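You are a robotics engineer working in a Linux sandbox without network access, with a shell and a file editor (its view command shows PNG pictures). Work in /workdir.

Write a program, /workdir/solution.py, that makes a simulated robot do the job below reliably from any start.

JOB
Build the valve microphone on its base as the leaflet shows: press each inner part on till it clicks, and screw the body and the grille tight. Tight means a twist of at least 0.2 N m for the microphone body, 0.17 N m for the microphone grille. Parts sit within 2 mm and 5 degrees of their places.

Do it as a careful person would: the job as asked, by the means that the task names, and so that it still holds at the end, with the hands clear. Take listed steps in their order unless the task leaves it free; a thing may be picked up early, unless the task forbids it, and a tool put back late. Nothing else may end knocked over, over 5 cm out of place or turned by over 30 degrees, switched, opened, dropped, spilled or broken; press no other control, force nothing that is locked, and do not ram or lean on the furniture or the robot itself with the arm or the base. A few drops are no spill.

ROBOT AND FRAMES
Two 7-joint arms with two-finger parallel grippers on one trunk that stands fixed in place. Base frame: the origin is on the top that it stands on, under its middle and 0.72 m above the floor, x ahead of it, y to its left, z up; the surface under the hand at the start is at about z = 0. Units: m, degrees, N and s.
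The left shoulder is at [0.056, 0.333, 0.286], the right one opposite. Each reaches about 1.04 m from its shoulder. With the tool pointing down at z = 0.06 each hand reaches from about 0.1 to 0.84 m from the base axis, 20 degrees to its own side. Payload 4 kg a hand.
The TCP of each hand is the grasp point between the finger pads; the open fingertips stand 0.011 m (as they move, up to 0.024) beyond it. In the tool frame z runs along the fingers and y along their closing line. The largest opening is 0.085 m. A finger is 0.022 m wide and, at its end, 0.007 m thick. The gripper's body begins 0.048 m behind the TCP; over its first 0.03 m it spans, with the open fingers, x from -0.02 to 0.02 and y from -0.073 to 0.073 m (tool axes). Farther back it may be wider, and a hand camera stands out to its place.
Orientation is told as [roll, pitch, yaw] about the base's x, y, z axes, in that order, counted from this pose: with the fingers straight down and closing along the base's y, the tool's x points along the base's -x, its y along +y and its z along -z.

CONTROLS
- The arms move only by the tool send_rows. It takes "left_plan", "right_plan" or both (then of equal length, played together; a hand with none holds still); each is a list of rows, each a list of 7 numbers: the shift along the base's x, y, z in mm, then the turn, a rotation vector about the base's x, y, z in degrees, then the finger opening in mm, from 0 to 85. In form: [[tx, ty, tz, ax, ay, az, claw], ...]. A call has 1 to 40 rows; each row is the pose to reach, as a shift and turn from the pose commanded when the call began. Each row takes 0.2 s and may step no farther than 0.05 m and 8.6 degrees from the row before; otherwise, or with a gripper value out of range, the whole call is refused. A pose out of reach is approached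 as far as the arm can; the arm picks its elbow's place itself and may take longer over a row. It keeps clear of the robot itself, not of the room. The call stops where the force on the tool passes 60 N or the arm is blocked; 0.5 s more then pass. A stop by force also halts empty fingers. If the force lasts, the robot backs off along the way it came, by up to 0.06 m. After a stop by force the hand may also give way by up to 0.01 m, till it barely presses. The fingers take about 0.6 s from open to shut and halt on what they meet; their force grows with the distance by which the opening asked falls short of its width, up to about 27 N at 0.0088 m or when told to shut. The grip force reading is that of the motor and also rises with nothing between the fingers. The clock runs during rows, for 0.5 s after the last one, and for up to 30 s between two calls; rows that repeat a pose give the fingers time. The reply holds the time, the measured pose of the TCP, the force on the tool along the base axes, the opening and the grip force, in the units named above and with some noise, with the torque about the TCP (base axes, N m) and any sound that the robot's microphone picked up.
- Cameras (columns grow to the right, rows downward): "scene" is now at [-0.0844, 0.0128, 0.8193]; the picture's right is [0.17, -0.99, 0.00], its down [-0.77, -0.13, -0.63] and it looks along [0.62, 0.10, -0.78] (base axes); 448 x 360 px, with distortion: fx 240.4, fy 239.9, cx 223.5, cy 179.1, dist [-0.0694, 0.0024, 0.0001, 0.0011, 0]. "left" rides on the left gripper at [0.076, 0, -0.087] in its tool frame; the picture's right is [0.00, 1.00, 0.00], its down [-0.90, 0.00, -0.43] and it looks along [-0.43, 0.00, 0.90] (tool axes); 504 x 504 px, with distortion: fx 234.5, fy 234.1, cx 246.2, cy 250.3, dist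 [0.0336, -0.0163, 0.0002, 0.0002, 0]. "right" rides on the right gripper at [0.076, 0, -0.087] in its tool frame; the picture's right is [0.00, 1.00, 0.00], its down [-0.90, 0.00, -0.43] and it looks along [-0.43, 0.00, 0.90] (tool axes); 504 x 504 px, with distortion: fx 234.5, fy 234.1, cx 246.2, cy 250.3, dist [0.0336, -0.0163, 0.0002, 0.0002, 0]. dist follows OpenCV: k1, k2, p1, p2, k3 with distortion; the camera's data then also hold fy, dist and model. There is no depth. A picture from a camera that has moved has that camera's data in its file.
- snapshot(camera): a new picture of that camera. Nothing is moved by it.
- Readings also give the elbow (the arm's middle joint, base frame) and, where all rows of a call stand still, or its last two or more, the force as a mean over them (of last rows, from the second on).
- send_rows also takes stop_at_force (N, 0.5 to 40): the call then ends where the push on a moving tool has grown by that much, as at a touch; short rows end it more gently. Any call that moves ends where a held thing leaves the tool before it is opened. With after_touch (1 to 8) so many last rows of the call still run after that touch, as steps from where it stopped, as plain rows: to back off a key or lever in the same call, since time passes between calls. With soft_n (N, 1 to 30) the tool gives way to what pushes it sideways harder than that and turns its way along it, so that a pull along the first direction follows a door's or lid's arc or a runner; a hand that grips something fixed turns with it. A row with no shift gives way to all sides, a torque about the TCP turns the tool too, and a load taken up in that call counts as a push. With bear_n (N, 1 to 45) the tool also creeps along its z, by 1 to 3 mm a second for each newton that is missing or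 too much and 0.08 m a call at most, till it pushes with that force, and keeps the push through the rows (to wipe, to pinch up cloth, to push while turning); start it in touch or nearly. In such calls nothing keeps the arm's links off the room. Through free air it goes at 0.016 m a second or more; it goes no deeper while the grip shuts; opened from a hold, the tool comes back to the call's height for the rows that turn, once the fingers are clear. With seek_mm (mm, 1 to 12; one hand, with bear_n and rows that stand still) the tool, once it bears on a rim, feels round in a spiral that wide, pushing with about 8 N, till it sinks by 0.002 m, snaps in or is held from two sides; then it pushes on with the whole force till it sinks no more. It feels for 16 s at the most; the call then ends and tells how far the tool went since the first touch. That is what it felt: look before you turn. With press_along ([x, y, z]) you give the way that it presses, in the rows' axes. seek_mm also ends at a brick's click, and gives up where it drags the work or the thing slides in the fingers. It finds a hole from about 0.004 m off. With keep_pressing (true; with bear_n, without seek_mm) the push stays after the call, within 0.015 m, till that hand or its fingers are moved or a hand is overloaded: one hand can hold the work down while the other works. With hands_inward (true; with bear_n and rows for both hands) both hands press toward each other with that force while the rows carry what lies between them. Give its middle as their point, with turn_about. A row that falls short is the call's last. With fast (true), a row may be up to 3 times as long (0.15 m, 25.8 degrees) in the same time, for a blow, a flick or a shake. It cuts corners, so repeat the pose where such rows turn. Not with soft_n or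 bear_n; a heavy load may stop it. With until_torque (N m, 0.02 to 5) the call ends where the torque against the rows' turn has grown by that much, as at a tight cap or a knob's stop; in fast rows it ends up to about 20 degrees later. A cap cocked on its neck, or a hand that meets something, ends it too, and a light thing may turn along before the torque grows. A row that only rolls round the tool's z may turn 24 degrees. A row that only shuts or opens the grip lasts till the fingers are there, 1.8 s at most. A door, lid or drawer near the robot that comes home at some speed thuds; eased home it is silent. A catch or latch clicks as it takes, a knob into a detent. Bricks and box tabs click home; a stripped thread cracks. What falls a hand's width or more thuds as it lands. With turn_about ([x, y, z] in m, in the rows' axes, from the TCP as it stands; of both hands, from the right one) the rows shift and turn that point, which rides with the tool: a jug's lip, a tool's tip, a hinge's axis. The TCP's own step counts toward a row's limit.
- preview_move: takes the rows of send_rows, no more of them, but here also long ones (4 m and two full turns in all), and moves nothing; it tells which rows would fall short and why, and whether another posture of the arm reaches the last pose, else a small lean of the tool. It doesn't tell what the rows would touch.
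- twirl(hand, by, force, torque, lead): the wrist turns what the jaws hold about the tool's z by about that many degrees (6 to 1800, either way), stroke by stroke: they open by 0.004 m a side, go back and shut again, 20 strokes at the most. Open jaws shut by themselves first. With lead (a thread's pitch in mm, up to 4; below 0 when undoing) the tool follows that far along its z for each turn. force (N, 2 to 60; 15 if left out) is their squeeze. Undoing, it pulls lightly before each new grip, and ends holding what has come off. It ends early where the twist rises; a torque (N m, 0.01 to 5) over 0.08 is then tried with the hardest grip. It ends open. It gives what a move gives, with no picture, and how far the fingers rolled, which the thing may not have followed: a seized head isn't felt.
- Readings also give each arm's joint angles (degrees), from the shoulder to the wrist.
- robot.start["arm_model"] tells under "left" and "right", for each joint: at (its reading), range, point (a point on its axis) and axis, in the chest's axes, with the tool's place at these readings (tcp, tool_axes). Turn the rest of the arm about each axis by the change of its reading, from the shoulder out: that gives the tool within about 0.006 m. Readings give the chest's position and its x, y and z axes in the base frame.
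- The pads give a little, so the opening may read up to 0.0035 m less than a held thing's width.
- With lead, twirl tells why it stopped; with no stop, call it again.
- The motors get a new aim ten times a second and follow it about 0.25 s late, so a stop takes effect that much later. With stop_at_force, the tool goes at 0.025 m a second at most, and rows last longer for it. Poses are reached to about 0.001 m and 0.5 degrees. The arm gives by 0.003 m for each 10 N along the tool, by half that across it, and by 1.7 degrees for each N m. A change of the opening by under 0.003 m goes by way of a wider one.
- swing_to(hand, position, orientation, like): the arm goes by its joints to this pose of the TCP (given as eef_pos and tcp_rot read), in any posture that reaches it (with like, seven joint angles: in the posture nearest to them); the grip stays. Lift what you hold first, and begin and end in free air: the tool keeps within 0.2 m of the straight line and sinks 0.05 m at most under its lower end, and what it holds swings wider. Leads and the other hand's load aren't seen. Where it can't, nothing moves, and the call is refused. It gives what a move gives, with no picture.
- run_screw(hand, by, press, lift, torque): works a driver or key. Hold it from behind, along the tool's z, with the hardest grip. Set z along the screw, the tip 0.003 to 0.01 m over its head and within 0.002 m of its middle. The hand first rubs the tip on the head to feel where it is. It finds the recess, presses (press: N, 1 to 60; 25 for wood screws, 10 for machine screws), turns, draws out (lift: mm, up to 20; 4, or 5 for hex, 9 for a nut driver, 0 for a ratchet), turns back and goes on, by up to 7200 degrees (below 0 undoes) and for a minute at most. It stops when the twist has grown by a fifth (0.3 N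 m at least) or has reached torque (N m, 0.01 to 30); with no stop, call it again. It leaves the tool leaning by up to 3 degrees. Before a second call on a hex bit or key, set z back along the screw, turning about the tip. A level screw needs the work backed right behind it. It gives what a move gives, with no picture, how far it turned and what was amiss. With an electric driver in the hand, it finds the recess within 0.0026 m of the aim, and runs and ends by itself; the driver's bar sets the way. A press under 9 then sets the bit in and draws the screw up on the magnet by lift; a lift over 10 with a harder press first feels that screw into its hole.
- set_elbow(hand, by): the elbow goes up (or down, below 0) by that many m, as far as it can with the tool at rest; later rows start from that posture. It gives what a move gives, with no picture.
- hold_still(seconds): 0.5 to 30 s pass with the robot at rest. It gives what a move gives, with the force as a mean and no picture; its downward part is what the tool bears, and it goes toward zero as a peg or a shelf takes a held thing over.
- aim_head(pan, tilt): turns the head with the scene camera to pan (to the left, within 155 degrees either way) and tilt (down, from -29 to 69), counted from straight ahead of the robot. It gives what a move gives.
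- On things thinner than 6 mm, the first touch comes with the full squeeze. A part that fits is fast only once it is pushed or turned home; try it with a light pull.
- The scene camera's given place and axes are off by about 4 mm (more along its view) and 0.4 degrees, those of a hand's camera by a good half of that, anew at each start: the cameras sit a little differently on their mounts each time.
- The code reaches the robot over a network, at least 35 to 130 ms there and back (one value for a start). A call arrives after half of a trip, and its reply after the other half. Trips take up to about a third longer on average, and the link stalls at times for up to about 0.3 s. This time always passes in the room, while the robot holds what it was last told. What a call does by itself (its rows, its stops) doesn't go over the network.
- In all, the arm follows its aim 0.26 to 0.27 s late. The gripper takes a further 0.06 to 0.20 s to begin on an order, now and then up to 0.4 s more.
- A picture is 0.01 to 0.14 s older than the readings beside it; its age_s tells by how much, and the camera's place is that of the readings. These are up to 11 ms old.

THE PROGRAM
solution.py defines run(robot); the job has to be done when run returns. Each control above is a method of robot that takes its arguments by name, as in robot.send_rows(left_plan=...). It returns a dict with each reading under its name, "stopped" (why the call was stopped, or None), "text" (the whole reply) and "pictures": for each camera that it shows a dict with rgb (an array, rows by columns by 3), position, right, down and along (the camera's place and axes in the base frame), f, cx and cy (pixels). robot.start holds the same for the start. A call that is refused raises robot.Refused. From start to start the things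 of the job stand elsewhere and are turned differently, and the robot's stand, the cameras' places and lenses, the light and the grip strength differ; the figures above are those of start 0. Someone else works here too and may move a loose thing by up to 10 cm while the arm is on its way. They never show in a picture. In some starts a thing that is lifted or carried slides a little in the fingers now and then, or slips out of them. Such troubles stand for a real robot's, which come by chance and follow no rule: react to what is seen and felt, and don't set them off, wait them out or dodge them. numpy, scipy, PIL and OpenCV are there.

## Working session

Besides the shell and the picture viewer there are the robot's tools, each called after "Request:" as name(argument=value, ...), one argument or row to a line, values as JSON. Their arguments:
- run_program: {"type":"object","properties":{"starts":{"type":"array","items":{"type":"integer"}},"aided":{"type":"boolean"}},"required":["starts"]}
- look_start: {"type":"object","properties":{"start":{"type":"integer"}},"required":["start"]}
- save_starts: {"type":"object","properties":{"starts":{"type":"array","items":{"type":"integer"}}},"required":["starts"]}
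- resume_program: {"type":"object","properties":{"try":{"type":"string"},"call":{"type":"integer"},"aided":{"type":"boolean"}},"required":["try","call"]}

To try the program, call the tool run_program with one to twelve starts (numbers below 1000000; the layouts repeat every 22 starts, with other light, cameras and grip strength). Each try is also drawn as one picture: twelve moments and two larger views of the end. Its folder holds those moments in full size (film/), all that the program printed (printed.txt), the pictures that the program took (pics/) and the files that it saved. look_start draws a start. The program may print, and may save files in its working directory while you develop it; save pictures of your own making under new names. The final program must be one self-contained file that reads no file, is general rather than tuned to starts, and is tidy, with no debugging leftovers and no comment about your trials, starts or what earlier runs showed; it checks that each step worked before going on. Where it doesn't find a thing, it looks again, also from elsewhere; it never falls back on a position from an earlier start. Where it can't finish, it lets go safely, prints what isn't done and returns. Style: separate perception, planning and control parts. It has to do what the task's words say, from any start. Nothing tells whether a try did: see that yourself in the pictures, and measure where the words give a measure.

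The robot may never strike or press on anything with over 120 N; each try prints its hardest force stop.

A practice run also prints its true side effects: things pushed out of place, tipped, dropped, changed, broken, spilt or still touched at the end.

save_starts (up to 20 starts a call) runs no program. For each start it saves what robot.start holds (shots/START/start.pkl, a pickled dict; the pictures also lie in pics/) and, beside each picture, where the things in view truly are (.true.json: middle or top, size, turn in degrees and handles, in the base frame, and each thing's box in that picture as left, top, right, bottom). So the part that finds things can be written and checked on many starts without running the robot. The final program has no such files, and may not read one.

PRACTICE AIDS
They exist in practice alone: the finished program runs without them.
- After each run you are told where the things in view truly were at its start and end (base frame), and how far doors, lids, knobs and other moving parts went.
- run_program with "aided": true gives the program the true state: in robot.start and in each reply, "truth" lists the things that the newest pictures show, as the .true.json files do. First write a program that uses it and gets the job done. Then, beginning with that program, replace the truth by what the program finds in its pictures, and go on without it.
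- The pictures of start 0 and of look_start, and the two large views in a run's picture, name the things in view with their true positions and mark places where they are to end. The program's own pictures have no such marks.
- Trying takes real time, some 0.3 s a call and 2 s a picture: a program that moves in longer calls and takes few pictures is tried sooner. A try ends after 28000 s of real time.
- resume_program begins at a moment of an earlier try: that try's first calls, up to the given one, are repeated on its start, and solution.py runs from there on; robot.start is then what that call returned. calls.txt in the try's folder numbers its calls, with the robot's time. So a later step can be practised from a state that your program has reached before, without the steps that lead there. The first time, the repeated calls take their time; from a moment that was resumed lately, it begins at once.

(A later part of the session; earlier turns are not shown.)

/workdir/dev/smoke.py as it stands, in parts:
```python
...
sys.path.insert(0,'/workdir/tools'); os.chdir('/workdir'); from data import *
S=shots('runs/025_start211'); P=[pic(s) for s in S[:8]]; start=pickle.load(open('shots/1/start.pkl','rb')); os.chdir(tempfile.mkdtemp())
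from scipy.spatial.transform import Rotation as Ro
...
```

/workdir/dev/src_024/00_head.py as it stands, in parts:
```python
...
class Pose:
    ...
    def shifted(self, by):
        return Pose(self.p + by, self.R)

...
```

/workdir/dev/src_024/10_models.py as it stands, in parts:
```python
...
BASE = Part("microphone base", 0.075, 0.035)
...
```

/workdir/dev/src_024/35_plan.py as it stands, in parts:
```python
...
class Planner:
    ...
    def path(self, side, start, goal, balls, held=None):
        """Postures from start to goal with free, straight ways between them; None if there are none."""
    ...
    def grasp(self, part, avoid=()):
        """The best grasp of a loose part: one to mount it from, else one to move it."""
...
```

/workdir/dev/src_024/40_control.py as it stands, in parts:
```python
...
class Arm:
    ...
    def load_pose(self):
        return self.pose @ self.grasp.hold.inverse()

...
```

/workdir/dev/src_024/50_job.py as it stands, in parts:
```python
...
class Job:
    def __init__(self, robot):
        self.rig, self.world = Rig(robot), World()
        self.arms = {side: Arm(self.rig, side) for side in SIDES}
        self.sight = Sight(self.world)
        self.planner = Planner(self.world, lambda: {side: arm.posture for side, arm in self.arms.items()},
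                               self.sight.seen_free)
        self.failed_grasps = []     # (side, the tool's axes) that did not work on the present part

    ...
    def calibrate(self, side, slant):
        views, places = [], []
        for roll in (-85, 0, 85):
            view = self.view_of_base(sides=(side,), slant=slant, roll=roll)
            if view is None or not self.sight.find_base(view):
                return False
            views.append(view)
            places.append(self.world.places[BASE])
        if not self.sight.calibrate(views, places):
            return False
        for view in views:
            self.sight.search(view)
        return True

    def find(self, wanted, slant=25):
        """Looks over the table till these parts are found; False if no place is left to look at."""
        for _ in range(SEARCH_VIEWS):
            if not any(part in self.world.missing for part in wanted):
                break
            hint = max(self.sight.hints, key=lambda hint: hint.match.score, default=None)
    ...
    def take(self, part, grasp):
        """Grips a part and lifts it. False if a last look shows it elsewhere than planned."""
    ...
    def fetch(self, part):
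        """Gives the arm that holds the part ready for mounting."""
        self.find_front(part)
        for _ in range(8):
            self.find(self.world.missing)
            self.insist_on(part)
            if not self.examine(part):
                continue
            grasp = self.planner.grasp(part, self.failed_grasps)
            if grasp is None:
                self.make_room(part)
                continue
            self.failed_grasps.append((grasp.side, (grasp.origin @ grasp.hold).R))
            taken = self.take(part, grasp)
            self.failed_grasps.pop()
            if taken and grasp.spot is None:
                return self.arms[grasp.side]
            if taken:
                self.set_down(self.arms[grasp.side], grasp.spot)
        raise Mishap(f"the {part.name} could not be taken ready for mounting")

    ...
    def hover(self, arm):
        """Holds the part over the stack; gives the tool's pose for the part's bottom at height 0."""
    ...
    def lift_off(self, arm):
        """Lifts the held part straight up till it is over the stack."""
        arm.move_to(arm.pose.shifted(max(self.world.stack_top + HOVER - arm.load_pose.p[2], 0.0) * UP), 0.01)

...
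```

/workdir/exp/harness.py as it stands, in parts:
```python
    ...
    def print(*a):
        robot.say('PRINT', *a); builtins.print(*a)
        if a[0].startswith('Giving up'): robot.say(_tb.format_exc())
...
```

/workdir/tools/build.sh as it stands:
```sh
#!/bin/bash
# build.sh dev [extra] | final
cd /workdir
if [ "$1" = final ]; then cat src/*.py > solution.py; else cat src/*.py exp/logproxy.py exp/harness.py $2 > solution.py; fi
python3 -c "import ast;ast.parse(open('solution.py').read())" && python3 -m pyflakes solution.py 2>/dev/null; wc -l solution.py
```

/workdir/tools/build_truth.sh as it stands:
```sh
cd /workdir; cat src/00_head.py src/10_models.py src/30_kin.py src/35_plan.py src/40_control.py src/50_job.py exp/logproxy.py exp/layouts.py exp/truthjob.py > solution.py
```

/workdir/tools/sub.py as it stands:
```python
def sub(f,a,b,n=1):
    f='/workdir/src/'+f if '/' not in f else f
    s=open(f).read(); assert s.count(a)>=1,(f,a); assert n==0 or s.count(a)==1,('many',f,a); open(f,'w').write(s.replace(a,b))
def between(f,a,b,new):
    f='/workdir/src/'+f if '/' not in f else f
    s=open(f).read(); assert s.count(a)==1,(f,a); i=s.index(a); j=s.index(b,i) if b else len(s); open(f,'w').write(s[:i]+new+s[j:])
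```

```bash
cd /workdir && grep -E "^(653|662|709|723|800) " runs/025_start208/log.txt | cut -c1-900; echo; grep -h "seek_mm" runs/02[0-5]_*/log.txt 2>/dev/null | wc -l; ls runs/024_start208 runs/021* | head -30; for f in runs/0{1[7-9],2[0-5]}_*/log.txt; do awk -v f=$f '/====== /{p=$3" "$4} /# grasp/{g=$0} /seek_mm/ && p ~ /microphone capsule/ {print f, g; print substr($0,1,620)}' $f; done 2>/dev/null | cut -c1-620 | head -60
```

```text
653 t=1665.2  l 6x[0.0,0.0,0.0,0.0,0.0,0.0,2.0] {'bear_n': 18,'seek_mm': 4,'press_along': [0.0,0.0,-1.0]} p=[0.5989,0.227,0.212] r=[-0.2,-30.3,113.4] F=[-0.4,-0.1,1.0] M=[0.0,0.01,0.0] o=0.012 q=[22,54,0,46,22,102,44] ['the left tool went since the first touch: [-0.0008,0.0058,-0.0079]','stopped in row 6 (left hand): it sank and bears again,or is held from two sides']
662 t=1683.2  l 6x[0.0,0.0,0.0,0.0,0.0,0.0,2.0] {'bear_n': 18,'seek_mm': 7,'press_along': [0.0,0.0,-1.0]} p=[0.5962,0.2233,0.2117] r=[-0.2,-30.6,112.7] F=[-0.9,0.4,2.1] M=[0.02,0.02,0.02] o=0.012 q=[23,54,2,47,20,101,45] ['the left tool went since the first touch: [-0.0039,0.002,-0.0078]','stopped in row 6 (left hand): it sank and bears again,or is held from two sides']
709 t=1762.4  l 6x[0.0,0.0,0.0,0.0,0.0,0.0,24.0] {'bear_n': 18,'seek_mm': 4,'press_along': [0.0,0.0,-1.0]} p=[0.6037,0.2449,0.1747] r=[-148.6,87.4,-65.0] F=[-0.3,-0.3,1.4] M=[-0.07,-0.01,-0.01] o=0.0337 q=[-26,76,-10,62,-63,105,139] ['the left tool went since the first touch: [0.002,0.0004,-0.0084]','stopped in row 6 (left hand): it sank and bears again,or is held from two sides']
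723 t=1790.5  l 6x[0.0,0.0,0.0,0.0,0.0,0.0,24.0] {'bear_n': 18,'seek_mm': 7,'press_along': [0.0,0.0,-1.0]} p=[0.6038,0.2455,0.1747] r=[-151.7,87.2,-68.8] F=[0.3,0.7,2.7] M=[-0.02,-0.02,-0.03] o=0.0337 q=[-25,76,-10,61,-63,105,139] ['the left tool went since the first touch: [0.0028,0.0006,-0.0086]','stopped in row 6 (left hand): it sank and bears again,or is held from two sides']
800 t=1941.2  l 10x[0.1,-0.3,-17.2,0.0,0.0,0.0,24.0] {'stop_at_force': 3.0} p=[0.601,0.2453,0.1761] r=[4.1,-89.6,-101.0] F=[2.2,0.4,-0.3] M=[0.06,-0.06,0.0] o=0.0339 q=[-24,74,-7,63,-64,105,-42] ['heard: snap','stopped in row 8 (left hand): the force on the tool changed by as much as was asked']

22
runs/021_start154:
log.txt
printed.txt
solution.py

runs/021_start155:
calls.txt
film.png
log.txt
printed.txt
shots.pkl
solution.py

runs/021_start156:
calls.txt
film.png
log.txt
printed.txt
shots.pkl
solution.py

runs/021_start158:
calls.txt
film.png
log.txt
printed.txt
shots.pkl
solution.py

runs/021_start159:
runs/018_start115/log.txt # grasp ('left', 0.9, 0.012, 0.036, 'slant 0', None, 0.0) 0.1s
327 t=751.8  l 6x[0.0,0.0,0.0,0.0,0.0,0.0,2.0] {'bear_n': 18,'seek_mm': 4} p=[0.4721,0.117,0.1919] r=[0.1,0.0,149.8] F=[-1.0,-0.1,1.3] M=[0.04,0.0,0.0] o=0.0121 q=[27,27,0,93,0,60,3] ['the left tool went since the first touch: [-0.0011,0.0008,-0.0062]','heard: snap','stopped in row 6 (left hand): it sank and bears again,or is held from two sides']
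runs/019_start135/log.txt # grasp ('left', 5.2, 0.034, 0.058, 'slant 15', None, 0.0) 1.7s
61 t=1122.9  l 6x[0.0,0.0,0.0,0.0,0.0,0.0,24.0] {'bear_n': 18,'seek_mm': 4,'press_along': [0.0,0.0,-1.0]} p=[0.1938,0.1193,0.1639] r=[0.0,-15.0,114.3] F=[-0.9,-0.1,6.4] M=[0.03,0.03,-0.02] o=0.0337 q=[58,16,-2,121,2,58,4] ['the left tool went since the first touch: [0.0009,0.0006,-0.0006]']
runs/019_start135/log.txt # grasp ('left', 5.2, 0.034, 0.058, 'slant 15', None, 0.0) 1.7s
70 t=1155.4  l 6x[0.0,0.0,0.0,0.0,0.0,0.0,24.0] {'bear_n': 18,'seek_mm': 7,'press_along': [0.0,0.0,-1.0]} p=[0.1904,0.1159,0.1634] r=[0.1,-14.9,117.7] F=[-2.7,-2.4,8.4] M=[0.0,-0.12,-0.04] o=0.0341 q=[56,16,-4,121,2,58,1] ['the left tool went since the first touch: [-0.005,-0.0034,-0.0004]']
runs/019_start135/log.txt # grasp ('right', 10.7, 0.034, 0.058, 'slant 90', None, 0.0) 0.2s
120 t=1291.3  r 6x[0.0,0.0,0.0,0.0,0.0,0.0,24.0] {'bear_n': 18,'seek_mm': 4,'press_along': [0.0,0.0,-1.0]} p=[0.206,0.1159,0.149] r=[179.5,-89.4,-34.6] F=[-1.6,-0.1,6.9] M=[0.07,0.09,0.02] o=0.0335 q=[32,68,-3,96,-68,94,-17] ['the right tool went since the first touch: [0.0012,0.0002,-0.0004]']
runs/019_start135/log.txt # grasp ('right', 10.7, 0.034, 0.058, 'slant 90', None, 0.0) 0.2s
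133 t=1333.1  r 6x[0.0,0.0,0.0,0.0,0.0,0.0,24.0] {'bear_n': 18,'seek_mm': 7,'press_along': [0.0,0.0,-1.0]} p=[0.2061,0.1218,0.1491] r=[170.6,-89.2,-25.1] F=[-5.9,-8.6,7.0] M=[0.05,0.19,0.26] o=0.0335 q=[32,68,-4,94,-68,94,-18] ['the right tool went since the first touch: [0.0017,0.0051,0.0001]']
runs/019_start135/log.txt # grasp ('right', 11.9, 0.034, 0.058, 'slant 90', None, 0.0) 0.1s
184 t=1476.6  r 6x[0.0,0.0,0.0,0.0,0.0,0.0,24.0] {'bear_n': 18,'seek_mm': 4,'press_along': [0.0,0.0,-1.0]} p=[0.2049,0.1172,0.1492] r=[-173.5,-89.5,-39.9] F=[-1.7,3.4,6.9] M=[0.05,0.16,-0.01] o=0.0337 q=[33,68,-2,94,-68,96,-18] ['the right tool went since the first touch: [0.0002,-0.0003,-0.0007]']
runs/019_start135/log.txt # grasp ('right', 11.9, 0.034, 0.058, 'slant 90', None, 0.0) 0.1s
198 t=1520.1  r 6x[0.0,0.0,0.0,0.0,0.0,0.0,24.0] {'bear_n': 18,'seek_mm': 7,'press_along': [0.0,0.0,-1.0]} p=[0.2048,0.1114,0.1492] r=[-128.6,-89.6,-85.5] F=[11.2,-3.2,8.7] M=[0.08,0.07,-0.03] o=0.0338 q=[32,68,-3,95,-67,95,-17] ['the right tool went since the first touch: [0.0005,-0.0047,0.0]','the right wrist leant on something,up to 7 N']
runs/025_start208/log.txt # grasp ('left', 5.5, 0.012, 0.036, 'slant 30', None, 0.0) 0.1s
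653 t=1665.2  l 6x[0.0,0.0,0.0,0.0,0.0,0.0,2.0] {'bear_n': 18,'seek_mm': 4,'press_along': [0.0,0.0,-1.0]} p=[0.5989,0.227,0.212] r=[-0.2,-30.3,113.4] F=[-0.4,-0.1,1.0] M=[0.0,0.01,0.0] o=0.012 q=[22,54,0,46,22,102,44] ['the left tool went since the first touch: [-0.0008,0.0058,-0.0079]','stopped in row 6 (left hand): it sank and bears again,or is held from two sides']
runs/025_start208/log.txt # grasp ('left', 5.5, 0.012, 0.036, 'slant 30', None, 0.0) 0.1s
662 t=1683.2  l 6x[0.0,0.0,0.0,0.0,0.0,0.0,2.0] {'bear_n': 18,'seek_mm': 7,'press_along': [0.0,0.0,-1.0]} p=[0.5962,0.2233,0.2117] r=[-0.2,-30.6,112.7] F=[-0.9,0.4,2.1] M=[0.02,0.02,0.02] o=0.012 q=[23,54,2,47,20,101,45] ['the left tool went since the first touch: [-0.0039,0.002,-0.0078]','stopped in row 6 (left hand): it sank and bears again,or is held from two sides']
runs/025_start208/log.txt # grasp ('left', 11.4, 0.034, 0.058, 'slant 90', None, 0.0) 0.0s
709 t=1762.4  l 6x[0.0,0.0,0.0,0.0,0.0,0.0,24.0] {'bear_n': 18,'seek_mm': 4,'press_along': [0.0,0.0,-1.0]} p=[0.6037,0.2449,0.1747] r=[-148.6,87.4,-65.0] F=[-0.3,-0.3,1.4] M=[-0.07,-0.01,-0.01] o=0.0337 q=[-26,76,-10,62,-63,105,139] ['the left tool went since the first touch: [0.002,0.0004,-0.0084]','stopped in row 6 (left hand): it sank and bears again,or is held from two sides']
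runs/025_start208/log.txt # grasp ('left', 11.4, 0.034, 0.058, 'slant 90', None, 0.0) 0.0s
723 t=1790.5  l 6x[0.0,0.0,0.0,0.0,0.0,0.0,24.0] {'bear_n': 18,'seek_mm': 7,'press_along': [0.0,0.0,-1.0]} p=[0.6038,0.2455,0.1747] r=[-151.7,87.2,-68.8] F=[0.3,0.7,2.7] M=[-0.02,-0.02,-0.03] o=0.0337 q=[-25,76,-10,61,-63,105,139] ['the left tool went since the first touch: [0.0028,0.0006,-0.0086]','stopped in row 6 (left hand): it sank and bears again,or is held from two sides']
```

```bash
cd /workdir && for d in runs/0{1[4-9],2[0-5]}_*; do [ -f $d/printed.txt ] && echo "$(basename $d): $(tr '\n' '|' < $d/printed.txt | cut -c1-230)"; done | grep -v ": The microphone is built.|$"; echo; ls -d runs/0{1[4-9],2[0-5]}_* | cut -c6-8 | uniq -c; for f in runs/0{1[7-9],2[0-5]}_*/log.txt; do awk -v f=$f '/====== /{p=$3" "$4} /# grasp/ && p ~ /microphone capsule/ && $0 !~ /slant 0/ {print f, $0}' $f; done
```

```text
014_start92: dq [18.0, -0.0, -2.0, 0.0, 0.0, -0.0, -1.0] dt 1.7 q [-55.0, 8.0, 0.0, 82.0, 0.0, 85.0, 0.0] miss [0.3, 0.0, -0.2] [-0.0, -0.0, -0.2]|dq [39.0, 0.0, -2.0, -0.0, 0.0, 0.0, -0.0] dt 2.6 q [-16.0, 8.0, -1.0, 82.0, 0.0, 85.0, -0.0] mi
015_start100: CRASH TypeError("'>' not supported between instances of 'float' and 'function'")|
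015_start103: CRASH TypeError("'>' not supported between instances of 'float' and 'function'")|
015_start105: CRASH TypeError("'>' not supported between instances of 'float' and 'function'")|
015_start106: CRASH TypeError("'>' not supported between instances of 'float' and 'function'")|
015_start107: CRASH TypeError("'>' not supported between instances of 'float' and 'function'")|
015_start108: CRASH TypeError("'>' not supported between instances of 'float' and 'function'")|
015_start109: CRASH TypeError("'>' not supported between instances of 'float' and 'function'")|
015_start110: CRASH TypeError("'>' not supported between instances of 'float' and 'function'")|
015_start111: CRASH TypeError("'>' not supported between instances of 'float' and 'function'")|
015_start114: CRASH TypeError("'>' not supported between instances of 'float' and 'function'")|
015_start95: CRASH TypeError("'>' not supported between instances of 'float' and 'function'")|
015_start97: CRASH TypeError("'>' not supported between instances of 'float' and 'function'")|
016_start111: CRASH SystemExit('dev time cap')|
017_start105: Trying again: the output transformer slipped out of the fingers.|The microphone is built.|
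017_start106: 
017_start108: Trying again: the output transformer slipped out of the fingers.|The microphone is built.|
017_start110: Trying again: the microphone valve could not be taken from above.|The microphone is built.|
017_start114: Trying again: the microphone body slipped out of the fingers.|solution.py:1689: UserWarning: Gimbal lock detected. Setting third angle to zero since it is not possible to uniquely determine all angles.|  arm.travel(path)|The micro
017_start97: Giving up: the left camera could not be calibrated on the base.|Not mounted: output transformer, round circuit board, microphone valve, valve damper, microphone body, capsule mount, microphone capsule, microphone grille.|
018_start115: Trying again: the capsule mount slipped out of the fingers.|The microphone is built.|
018_start116: Trying again: the microphone capsule slipped out of the fingers.|Trying again: no hand can take the microphone capsule.|Trying again: no hand can take the microphone capsule.|Trying again: no hand can take the microphone capsule.|
018_start135: Trying again: the microphone capsule could not be taken from above.|Trying again: no hand can take the microphone capsule.|Trying again: no hand can take the microphone capsule.|Trying again: no hand can take the microphone capsul
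019_start135: Trying again: the microphone capsule did not click.|Trying again: the microphone capsule did not click.|Trying again: the microphone capsule slipped out of the fingers.|Giving up: the microphone capsule is not to be found.|Not mou
021_start154: Trying again: the valve damper slipped out of the fingers.|Trying again: the microphone body slipped out of the fingers.|Trying again: the microphone capsule slipped out of the fingers.|Trying again: the microphone grille slipped 
021_start155: Trying again: the output transformer slipped out of the fingers.|Giving up: the output transformer is not to be found.|Not mounted: output transformer, round circuit board, microphone valve, valve damper, microphone body, capsule 
021_start156: Trying again: the valve damper slipped out of the fingers.|Giving up: the microphone body is not to be found.|Not mounted: microphone body, capsule mount, microphone capsule, microphone grille.|
021_start158: Trying again: the output transformer slipped out of the fingers.|Trying again: the microphone valve slipped out of the fingers.|Trying again: the microphone body slipped out of the fingers.|Giving up: the microphone body is not to
021_start159: Trying again: the output transformer slipped out of the fingers.|Trying again: the microphone valve slipped out of the fingers.|Giving up: the microphone valve is not to be found.|Not mounted: microphone valve, valve damper, micro
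021_start162: Trying again: the output transformer slipped out of the fingers.|Trying again: the round circuit board slipped out of the fingers.|Trying again: the microphone body slipped out of the fingers.|Trying again: the microphone grille s
021_start163: Trying again: the output transformer slipped out of the fingers.|Trying again: no hand can take the output transformer.|Trying again: no hand can take the output transformer.|Trying again: no hand can take the output transformer.|
021_start165: Trying again: the round circuit board slipped out of the fingers.|Trying again: the round circuit board did not click.|Trying again: the round circuit board could not be taken ready for mounting.|Trying again: the round circuit bo
022_start166: Trying again: the valve damper slipped out of the fingers.|Trying again: the microphone body slipped out of the fingers.|Trying again: the capsule mount slipped out of the fingers.|Giving up: the capsule mount is not to be found.|
022_start167: Trying again: the round circuit board slipped out of the fingers.|Trying again: the valve damper slipped out of the fingers.|Giving up: the valve damper is not to be found.|Not mounted: valve damper, microphone body, capsule mount
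022_start168: Trying again: the output transformer slipped out of the fingers.|Trying again: the round circuit board slipped out of the fingers.|Trying again: the fingers met something on their way to the round circuit board.|Trying again: the 
022_start169: Trying again: the microphone valve slipped out of the fingers.|Trying again: no hand can take the microphone valve.|Trying again: no hand can take the microphone valve.|Trying again: no hand can take the microphone valve.|Trying a
022_start170: Trying again: the output transformer slipped out of the fingers.|Trying again: the round circuit board slipped out of the fingers.|Trying again: the valve damper slipped out of the fingers.|Trying again: the capsule mount slipped 
022_start171: Trying again: the round circuit board slipped out of the fingers.|Trying again: the valve damper slipped out of the fingers.|Trying again: the capsule mount slipped out of the fingers.|Trying again: the capsule mount slipped out o
022_start172: Trying again: the round circuit board slipped out of the fingers.|Trying again: the fingers met something on their way to the round circuit board.|Trying again: the valve damper slipped out of the fingers.|Trying again: the capsul
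022_start173: Trying again: the valve damper slipped out of the fingers.|Trying again: the microphone body slipped out of the fingers.|Trying again: the capsule mount slipped out of the fingers.|Trying again: the microphone capsule slipped out 
023_start174: Trying again: the output transformer slipped out of the fingers.|Trying again: the valve damper slipped out of the fingers.|Trying again: the microphone body slipped out of the fingers.|Trying again: the microphone body slipped ou
023_start175: Trying again: the output transformer slipped out of the fingers.|Trying again: no hand can look at the output transformer.|Trying again: no hand can look at the output transformer.|Trying again: no hand can look at the output tran
023_start176: Trying again: the output transformer slipped out of the fingers.|Trying again: the round circuit board slipped out of the fingers.|Trying again: the valve damper slipped out of the fingers.|Trying again: the capsule mount slipped 
023_start177: Trying again: the microphone valve slipped out of the fingers.|Trying again: the microphone valve could not be taken ready for mounting.|Trying again: the microphone valve could not be taken ready for mounting.|CRASH SystemExit('d
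023_start178: Trying again: the valve damper slipped out of the fingers.|Trying again: the microphone body slipped out of the fingers.|Trying again: the capsule mount slipped out of the fingers.|Trying again: the microphone capsule slipped out 
023_start180: Trying again: the microphone valve slipped out of the fingers.|Trying again: the valve damper slipped out of the fingers.|Trying again: the microphone body slipped out of the fingers.|Giving up: the microphone body is not to be fo
024_start202: Trying again: the microphone grille slipped out of the fingers.|Giving up: the microphone grille is not to be found.|Not mounted: microphone grille.|
024_start203: Trying again: the output transformer slipped out of the fingers.|The microphone is built.|
024_start208: Trying again: the capsule mount could not be taken ready for mounting.|Trying again: the capsule mount could not be taken ready for mounting.|Trying again: the capsule mount could not be taken ready for mounting.|Trying again: the
025_start208: Trying again: the capsule mount could not be taken ready for mounting.|Trying again: the capsule mount could not be taken ready for mounting.|Trying again: the capsule mount could not be taken ready for mounting.|Trying again: the
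025_start212: Trying again: the microphone grille slipped out of the fingers.|The microphone is built.|

      1 014
     12 015
      1 016
     12 017
     11 018
      1 019
      6 020
      8 021
      8 022
      6 023
     11 024
      6 025
runs/018_start116/log.txt # grasp ('right', 4.5, 0.012, 0.036, 'slant 70', [0.42, 0.18, 0.0], 0.0) 0.1s
runs/018_start116/log.txt # grasp ('right', 7.3, 0.034, 0.058, 'slant 85', [0.41, 0.19, 0.0], 55.0) 0.1s
runs/018_start116/log.txt # grasp ('right', 4.8, 0.034, 0.058, 'slant 90', [0.43, 0.2, 0.01], 90.0) 0.1s
runs/018_start116/log.txt # grasp None 0.1s
runs/018_start116/log.txt # grasp None 0.1s
runs/018_start116/log.txt # grasp ('right', 4.7, 0.034, 0.058, 'slant 85', [0.41, 0.11, 0.0], 55.0) 0.1s
runs/018_start116/log.txt # grasp ('right', 4.3, 0.034, 0.058, 'slant 90', [0.44, 0.11, 0.01], 90.0) 0.1s
runs/018_start116/log.txt # grasp None 0.1s
runs/018_start116/log.txt # grasp None 0.1s
runs/018_start116/log.txt # grasp ('right', 4.3, 0.034, 0.058, 'slant 90', [0.4, 0.17, 0.01], 90.0) 0.2s
runs/018_start116/log.txt # grasp ('right', 5.0, 0.034, 0.058, 'slant 85', [0.41, 0.19, 0.0], 55.0) 0.2s
runs/018_start116/log.txt # grasp ('right', 5.5, 0.034, 0.058, 'slant 85', [0.38, 0.2, 0.0], 55.0) 0.1s
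runs/018_start116/log.txt # grasp ('right', 4.5, 0.034, 0.058, 'slant 90', [0.4, 0.23, 0.01], 90.0) 0.2s
runs/018_start116/log.txt # grasp ('right', 3.9, 0.034, 0.058, 'slant 90', [0.4, 0.23, 0.01], 90.0) 0.2s
runs/018_start135/log.txt # grasp ('right', 5.8, 0.034, 0.058, 'slant 45', [0.36, -0.24, 0.0], 0.0) 1.1s
runs/018_start135/log.txt # grasp ('right', 4.9, 0.034, 0.058, 'slant 85', [0.46, -0.18, 0.0], 55.0) 0.2s
runs/018_start135/log.txt # grasp ('right', 4.3, 0.034, 0.058, 'slant 90', [0.43, -0.19, 0.01], 90.0) 0.1s
runs/018_start135/log.txt # grasp ('right', 4.4, 0.034, 0.058, 'slant 90', [0.4, -0.19, 0.01], 90.0) 0.2s
runs/018_start135/log.txt # grasp ('right', 4.3, 0.034, 0.058, 'slant 90', [0.34, -0.19, 0.01], 90.0) 0.2s
runs/018_start135/log.txt # grasp ('right', 4.4, 0.034, 0.058, 'slant 90', [0.34, -0.19, 0.01], 90.0) 0.2s
runs/018_start135/log.txt # grasp ('right', 4.2, 0.034, 0.058, 'slant 90', [0.37, -0.25, 0.01], 90.0) 0.2s
runs/018_start135/log.txt # grasp ('right', 4.4, 0.034, 0.058, 'slant 90', [0.34, -0.19, 0.01], 90.0) 0.2s
runs/018_start135/log.txt # grasp ('right', 4.6, 0.034, 0.058, 'slant 90', [0.34, -0.19, 0.01], 90.0) 0.2s
runs/018_start135/log.txt # grasp ('right', 4.3, 0.034, 0.058, 'slant 90', [0.37, -0.25, 0.01], 90.0) 0.2s
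runs/018_start135/log.txt # grasp ('right', 4.5, 0.034, 0.058, 'slant 90', [0.34, -0.19, 0.01], 90.0) 0.2s
runs/018_start135/log.txt # grasp ('right', 4.5, 0.034, 0.058, 'slant 90', [0.34, -0.19, 0.01], 90.0) 0.2s
runs/018_start135/log.txt # grasp ('right', 4.2, 0.034, 0.058, 'slant 90', [0.37, -0.25, 0.01], 90.0) 0.2s
runs/018_start135/log.txt # grasp None 0.2s
runs/018_start135/log.txt # grasp None 0.2s
runs/018_start135/log.txt # grasp None 0.2s
runs/018_start135/log.txt # grasp ('right', 4.5, 0.034, 0.058, 'slant 90', [0.34, -0.19, 0.01], 90.0) 0.2s
runs/018_start135/log.txt # grasp ('right', 4.6, 0.034, 0.058, 'slant 90', [0.34, -0.19, 0.01], 90.0) 0.1s
runs/018_start135/log.txt # grasp None 0.1s
runs/018_start135/log.txt # grasp ('right', 4.4, 0.034, 0.058, 'slant 90', [0.37, -0.25, 0.01], 90.0) 0.2s
runs/019_start135/log.txt # grasp ('left', 5.2, 0.034, 0.058, 'slant 15', None, 0.0) 1.7s
runs/019_start135/log.txt # grasp ('right', 10.7, 0.034, 0.058, 'slant 90', None, 0.0) 0.2s
runs/019_start135/log.txt # grasp ('right', 11.9, 0.034, 0.058, 'slant 90', None, 0.0) 0.1s
runs/020_start138/log.txt # grasp ('left', 3.6, 0.034, 0.058, 'slant 15', None, 0.0) 0.6s
runs/020_start142/log.txt # grasp ('left', 6.2, 0.012, 0.036, 'slant 30', None, 0.0) 0.4s
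runs/020_start142/log.txt # grasp ('left', 2.8, 0.012, 0.036, 'slant 30', None, 0.0) 0.9s
runs/020_start157/log.txt # grasp ('left', 6.6, 0.034, 0.058, 'slant 15', None, 0.0) 2.2s
runs/021_start154/log.txt # grasp ('left', 3.1, 0.012, 0.036, 'slant 45', None, 0.0) 1.3s
runs/022_start170/log.txt # grasp ('left', 10.6, 0.034, 0.058, 'slant 90', None, 0.0) 0.2s
runs/022_start171/log.txt # grasp None 0.2s
runs/022_start171/log.txt # grasp None 0.2s
runs/022_start171/log.txt # grasp None 0.2s
runs/022_start171/log.txt # grasp None 0.1s
runs/022_start171/log.txt # grasp None 0.2s
runs/025_start208/log.txt # grasp ('left', 5.5, 0.012, 0.036, 'slant 30', None, 0.0) 0.1s
runs/025_start208/log.txt # grasp ('left', 11.4, 0.034, 0.058, 'slant 90', None, 0.0) 0.0s
runs/025_start208/log.txt # grasp ('left', 10.7, 0.034, 0.058, 'slant 90', None, 0.0) 0.0s
runs/025_start208/log.txt # grasp ('left', 11.6, 0.034, 0.058, 'slant 90', None, 0.0) 0.0s
```

```bash
cd /workdir && python3 - <<'E'
import glob,re,numpy as np
n=0
for f in sorted(glob.glob('runs/01[6-9]_*/log.txt')+glob.glob('runs/02*/log.txt')):
    L=open(f).read().split('\n'); last=None
    for i,l in enumerate(L):
        m=re.match(r'# held (\w+) err=(\[.*\]) tilt (\d+)/(\d+)',l)
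        if m:
            n+=1
            e=np.array(eval(m.group(2)))
            if np.linalg.norm(e)>1.8 or abs(int(m.group(3))-int(m.group(4)))>2:
                nxt=[x for x in L[i:] if x.startswith('# TOP') or x.startswith('# PRINT')][:1]
                print(f.split('/')[1],l,nxt)
print(n)
E
sed -n 1,60p src/15_robot.py
```

```text
017_start100 # held damper err=[-0.0, 0.0, -1.3] tilt 0/3 ['# TOP damper -0.2']
017_start103 # held damper err=[-0.7, 0.1, -2.1] tilt 0/2 ['# TOP damper 0.1']
017_start105 # held body err=[1.2, -0.4, 3.3] tilt 0/1 ['# TOP body 0.2']
017_start107 # held board err=[1.4, -0.7, 1.3] tilt 0/1 ['# TOP board 0.4']
017_start108 # held capsule err=[-1.6, 0.4, 4.0] tilt 0/1 ['# TOP capsule -0.7']
017_start109 # held body err=[1.2, 0.1, 11.0] tilt 0/1 ['# TOP body 0.2']
017_start109 # held capsule err=[1.0, -1.2, 4.2] tilt 0/0 ['# TOP capsule -0.6']
017_start110 # held valve err=[3.1, 0.0, 0.1] tilt 0/1 ['# TOP valve -0.3']
017_start110 # held capsule err=[0.6, 0.1, 2.9] tilt 0/0 ['# TOP capsule -0.6']
017_start111 # held board err=[-0.1, 0.3, 3.4] tilt 0/1 ['# TOP board 0.4']
017_start114 # held valve err=[0.5, -0.7, 2.2] tilt 0/1 ['# TOP valve -0.1']
017_start114 # held body err=[0.8, -0.8, 4.2] tilt 0/2 ['# TOP body 0.1']
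018_start119 # held grille err=[0.1, -0.5, 5.4] tilt 0/0 ['# TOP grille -0.3']
018_start134 # held damper err=[0.4, 0.0, -1.4] tilt 0/3 ['# TOP damper 0.0']
018_start134 # held capsule err=[-0.3, 0.3, 4.2] tilt 0/0 ['# TOP capsule -0.6']
019_start135 # held capsule err=[0.0, 0.9, -1.9] tilt 15/15 ['# PRINT Trying again: the microphone capsule did not click.']
019_start135 # held capsule err=[-2.4, 0.8, -1.6] tilt 37/26 ['# PRINT Trying again: the microphone capsule did not click.']
019_start135 # held capsule err=[-0.3, -0.9, 1.0] tilt 90/93 ['# PRINT Trying again: the microphone capsule did not click.']
019_start135 # held capsule err=[1.8, 0.2, 1.2] tilt 90/96 ['# PRINT Trying again: the microphone capsule did not click.']
019_start135 # held capsule err=[1.1, -0.3, 4.3] tilt 90/78 ['# PRINT Trying again: the microphone capsule slipped out of the fingers.']
019_start135 # held capsule err=[-1.1, 0.8, 7.6] tilt 90/79 ['# PRINT Trying again: the microphone capsule slipped out of the fingers.']
020_start142 # held transformer err=[-0.1, 0.4, 4.4] tilt 0/1 ['# TOP transformer 0.0']
020_start144 # held capsule err=[-0.5, -0.6, 6.1] tilt 0/1 ['# TOP capsule -0.5']
020_start147 # held mount err=[-1.5, 1.2, 0.1] tilt 0/1 ['# TOP mount 0.2']
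021_start165 # held transformer err=[-0.5, -0.3, 2.1] tilt 0/0 ['# TOP transformer 0.0']
021_start165 # held board err=[-1.1, -1.3, -0.3] tilt 0/180 ['# PRINT Trying again: the round circuit board did not click.']
021_start165 # held board err=[-1.1, -1.1, 0.3] tilt 0/179 ['# PRINT Trying again: the round circuit board did not click.']
021_start165 # held board err=[-1.7, -1.0, 0.2] tilt 0/180 ['# PRINT Trying again: the round circuit board did not click.']
021_start165 # held board err=[-1.2, -0.7, 0.1] tilt 0/180 ['# PRINT Trying again: the round circuit board did not click.']
021_start165 # held board err=[-1.1, -0.8, -0.0] tilt 0/180 ['# PRINT Trying again: the round circuit board did not click.']
021_start165 # held board err=[-1.9, -0.7, -0.4] tilt 0/180 ['# PRINT Trying again: the round circuit board did not click.']
022_start166 # held transformer err=[-0.9, -1.7, 0.1] tilt 0/0 ['# TOP transformer 0.1']
022_start166 # held valve err=[-0.7, -0.5, 2.6] tilt 0/0 ['# TOP valve -0.2']
022_start166 # held body err=[-0.8, -1.1, 2.6] tilt 0/0 ['# TOP body 0.3']
022_start172 # held mount err=[-0.5, -0.5, 2.8] tilt 0/1 ['# TOP mount 0.2']
025_start208 # held capsule err=[-8.3, -1.5, 11.6] tilt 47/33 ['# PRINT Trying again: the microphone capsule did not click.']
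025_start208 # held capsule err=[-3.0, 3.6, 14.3] tilt 30/15 ['# PRINT Trying again: the microphone capsule did not click.']
025_start208 # held capsule err=[-4.7, 3.5, 13.5] tilt 37/25 ['# PRINT Trying again: the microphone capsule did not click.']
025_start214 # held board err=[-1.0, 1.5, -0.4] tilt 0/0 ['# TOP board 0.4']
025_start214 # held valve err=[-1.4, 1.1, -0.5] tilt 0/1 ['# TOP valve -0.4']
386


# =====================================================================================
# Models: the robot
# =====================================================================================

SIDES = ("left", "right")
OTHER = {"left": "right", "right": "left"}
MIRROR = {"left": 1.0, "right": -1.0}
SHOULDER = {side: np.array([0.06, 0.33 * MIRROR[side], 0.2858]) for side in SIDES}
UPPER_ARM, FOREARM, WRIST_TO_TCP = 0.4208, 0.3143, 0.3095
JOINT_LOW = np.array([-160.0, -115.0, -160.0, 9.0, -160.0, -111.0, -160.0])
JOINT_HIGH = np.array([160.0, 115.0, 160.0, 140.0, 160.0, 111.0, 160.0])
FLANGE = np.diag([-1.0, -1.0, 1.0])
PARK = np.array([-75.0, 8.0, 0.0, 82.0, 0.0, 85.0, 0.0])


def forward(side, q):
    """Elbow, wrist and tool pose for joint angles q (..., 7)."""
    m = MIRROR[side]
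    q = np.moveaxis(np.asarray(q, float), -1, 0)
    upper = turn_z(-m * q[0]) @ turn_y(q[1]) @ turn_z(m * q[2])
    lower = upper @ turn_y(q[3])
    R = lower @ turn_z(m * q[4]) @ turn_y(q[5]) @ turn_z(m * q[6]) @ FLANGE
    elbow = SHOULDER[side] + UPPER_ARM * upper[..., 2]
    wrist = elbow + FOREARM * lower[..., 2]
    return elbow, wrist, Pose(wrist + WRIST_TO_TCP * R[..., 2], R)


def inverse(side, tool):
    """Joint angles, elbow at its highest, for tool pose(s), and whether they are in range."""
    m = MIRROR[side]
    w = tool.p - WRIST_TO_TCP * tool.axis - SHOULDER[side]
    d = length(w)
    bend = (d ** 2 - UPPER_ARM ** 2 - FOREARM ** 2) / (2 * UPPER_ARM * FOREARM)
    lift = (d ** 2 + UPPER_ARM ** 2 - FOREARM ** 2) / (2 * UPPER_ARM * d)
    azimuth = bearing(w)
    q4 = np.degrees(np.arccos(np.clip(bend, -1, 1)))
    q2 = angle_between(w, UP) - np.degrees(np.arccos(np.clip(lift, -1, 1)))
    M = np.swapaxes(turn_z(azimuth) @ turn_y(q2 + q4), -1, -2) @ tool.R @ FLANGE
    q5 = np.degrees(np.arctan2(M[..., 1, 2], M[..., 0, 2]))
    q6 = np.degrees(np.arccos(np.clip(M[..., 2, 2], -1, 1)))
    q7 = np.degrees(np.arctan2(M[..., 2, 1], -M[..., 2, 0]))
    flip = np.abs(q5) > 100
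    q = np.stack([-m * azimuth, q2, np.zeros_like(q2), q4, m * wrap(q5 + 180 * flip),
                  np.where(flip, -q6, q6), m * wrap(q7 + 180 * flip)], axis=-1)
    return q, np.all((q > JOINT_LOW) & (q < JOINT_HIGH), axis=-1)


def leaning_tool(side, point, lean):
    """The tool at a point, leaning away from the shoulder, its camera on the far side."""
    return Pose(point, turn_z(bearing(SHOULDER[side] - point)) @ turn_y(lean) @ TOOL_DOWN)


WIDE_OPEN = 0.085
CAMERA_AT = np.array([0.0757, 0.0, -0.087])
CAMERA_AXES = turn_y(-25.5) @ turn_z(90.0)      # right, down, along in the tool's frame
TRUNK = (((0.0, 0.0, 0.0), (0.0, 0.0, 0.09), 0.053), ((0.065, 0.0, 0.075), (-0.14, 0.0, 0.075), 0.042),
         ((0.0, 0.0, 0.08), (-0.075, 0.0, 0.68), 0.036))
HEAD = ((-0.09, 0.0, 0.66), (-0.1, 0.0, 0.92), 0.09)
```

```bash
cd /workdir && python3 - <<'E'
import sys; sys.path.insert(0,'tools')
from sub import *
sub('50_job.py','''            taken = self.take(part, grasp)
            self.failed_grasps.pop()
            if taken and grasp.spot is None:
                return self.arms[grasp.side]
            if taken:
''','''            taken = self.take(part, grasp)
            if taken and grasp.spot is None:
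                return self.arms[grasp.side]
            self.failed_grasps.pop()
            if taken:
''')
sub('50_job.py','''                return True
            self.lift_off(arm)
            tool = self.hover(arm)
        return False
''','''                return True
            bottom = arm.load_pose.p - self.world.places[BASE].p
            in_askew = bottom[2] < (arm.part.entry + arm.part.seat) / 2
            self.lift_off(arm)
            tool = tool.shifted(bottom * [1.0, 1.0, 0.0]) if in_askew else self.hover(arm)
        return False
''')
s=open('src/50_job.py').read()
s=s.replace('''self.failed_grasps = []     # (side, the tool's axes) that did not work on the present part''','''self.tried_grasps = []      # (side, the tool's axes) that have been tried on the present part''').replace('failed_grasps','tried_grasps')
open('src/50_job.py','w').write(s)
E
diff -r dev/src_024 src; grep -n "failed_grasps" exp/*.py; tools/build.sh dev && timeout 500 python3 dev/smoke.py
```

```text
diff -r dev/src_024/24_sight.py src/24_sight.py
32a33
>         self.misses = []                    # (eye, place) of the views that did not show a part in its place
112,113c113,114
<     def shows(self, view, part, pose):
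<         """Whether nothing keeps a view from showing a part in this pose."""
---
>     def shows(self, view, part, pose, through=()):
>         """Whether nothing keeps a view from showing a part in this pose. Some parts may be looked through."""
115c116
<         others = Obstacles(self.world, view.side, without=(part, *self.doubtful))
---
>         others = Obstacles(self.world, view.side, without=(part, *through))
118a120,123
>     def _missed_before(self, view, place):
>         """Whether a part was missed in this place from here, and has turned out to be there after all."""
>         return any(length(view.camera.pose.p - eye) < 0.03 and length(place - old) < 0.005 for eye, old in self.misses)
> 
122a128
>                 and not self._missed_before(view, pose.p)
164a171
>             self.misses.append((view.camera.pose.p, self.world.places[part].p))
171c178,179
<             if hint in self.hints and (hint is aimed_at or fresh and self.shows(view, match.part, match.pose)):
---
>             shown = hint is aimed_at or fresh and self.shows(view, match.part, match.pose, through=self.doubtful)
>             if shown and hint in self.hints:
diff -r dev/src_024/50_job.py src/50_job.py
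19c19
<         self.failed_grasps = []     # (side, the tool's axes) that did not work on the present part
---
>         self.tried_grasps = []      # (side, the tool's axes) that have been tried on the present part
241c241
<             grasp = self.planner.grasp(part, self.failed_grasps)
---
>             grasp = self.planner.grasp(part, self.tried_grasps)
245c245
<             self.failed_grasps.append((grasp.side, (grasp.origin @ grasp.hold).R))
---
>             self.tried_grasps.append((grasp.side, (grasp.origin @ grasp.hold).R))
247d246
<             self.failed_grasps.pop()
249a249
>             self.tried_grasps.pop()
314a315,316
>             bottom = arm.load_pose.p - self.world.places[BASE].p
>             in_askew = bottom[2] < (arm.part.entry + arm.part.seat) / 2
316c318
<             tool = self.hover(arm)
---
>             tool = tool.shifted(bottom * [1.0, 1.0, 0.0]) if in_askew else self.hover(arm)
382c384
<         self.failed_grasps, slipped = [], False
---
>         self.tried_grasps, slipped = [], False
exp/truthjob.py:13:    failed_grasps = ()
2313 solution.py
Giving up: the table with the leaflet and the base is not to be seen.
Not mounted: output transformer, round circuit board, microphone valve, valve damper, microphone body, capsule mount, microphone capsule, microphone grille.
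    raise Mishap("the table with the leaflet and the base is not to be seen")
Mishap: the table with the leaflet and the base is not to be seen

17 t=0.0 swing_to l   p=[0.16348588172668282,0.716214568470044,0.3941825442670575] r=[-1.1715238960012688e-16,4.999999999999994,-105.0] F=[-0.4,-0.1,-
# REFUSED swing_to mock
18 t=0.0  r 2x[0.0,0.0,0.0,0.0,0.0,0.0,85.0]  p=[np.float64(0.16348588172668282),np.float64(-0.716214568470044),np.float64(0.3941825442670575)] r=[np.
# PRINT Not mounted: output transformer, round circuit board, microphone valve, valve damper, microphone body, capsule mount, microphone capsule, micr
# cpu 12.9
```

```bash
cd /workdir && grep -c "snapshot scene" runs/025_*/log.txt; r=$(grep -c "snapshot scene" runs/025_*/log.txt | grep ":1$" | head -1 | cut -d/ -f2); echo $r; sed -i "s/025_start211/$r/" dev/smoke.py; timeout 500 python3 dev/smoke.py
```

```text
runs/025_start208/log.txt:1
runs/025_start211/log.txt:2
runs/025_start212/log.txt:1
runs/025_start213/log.txt:3
runs/025_start214/log.txt:1
runs/025_start215/log.txt:1
025_start208
Giving up: the right camera could not be calibrated on the base.
Not mounted: output transformer, round circuit board, microphone valve, valve damper, microphone body, capsule mount, microphone capsule, microphone grille.

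27 t=0.0 swing_to l   p=[0.16348588172668282,0.716214568470044,0.3941825442670575] r=[-1.1715238960012688e-16,4.999999999999994,-105.0] F=[-0.4,-0.1,-
28 t=0.0 swing_to r   p=[0.6191709431206919,-0.39822826770329856,0.35309929542461493] r=[-6.254154248395927,11.571307233086255,122.34888883895066] F=[
29 t=0.0 swing_to r   p=[0.18506300747216495,-0.7047323839028944,0.47098177175533285] r=[8.044959653277093,6.937148177373225,95.44518894514685] F=[0.1
# REFUSED swing_to mock
30 t=0.0  r 30x[-21.6,-11.5,-76.8,3.3,-7.5,10.4,85.0]  p=[np.float64(0.16348588172668282),np.float64(-0.716214568470044),np.float64(0.3941825442670575
# PRINT Not mounted: output transformer, round circuit board, microphone valve, valve damper, microphone body, capsule mount, microphone capsule, micr
# cpu 3.3
```

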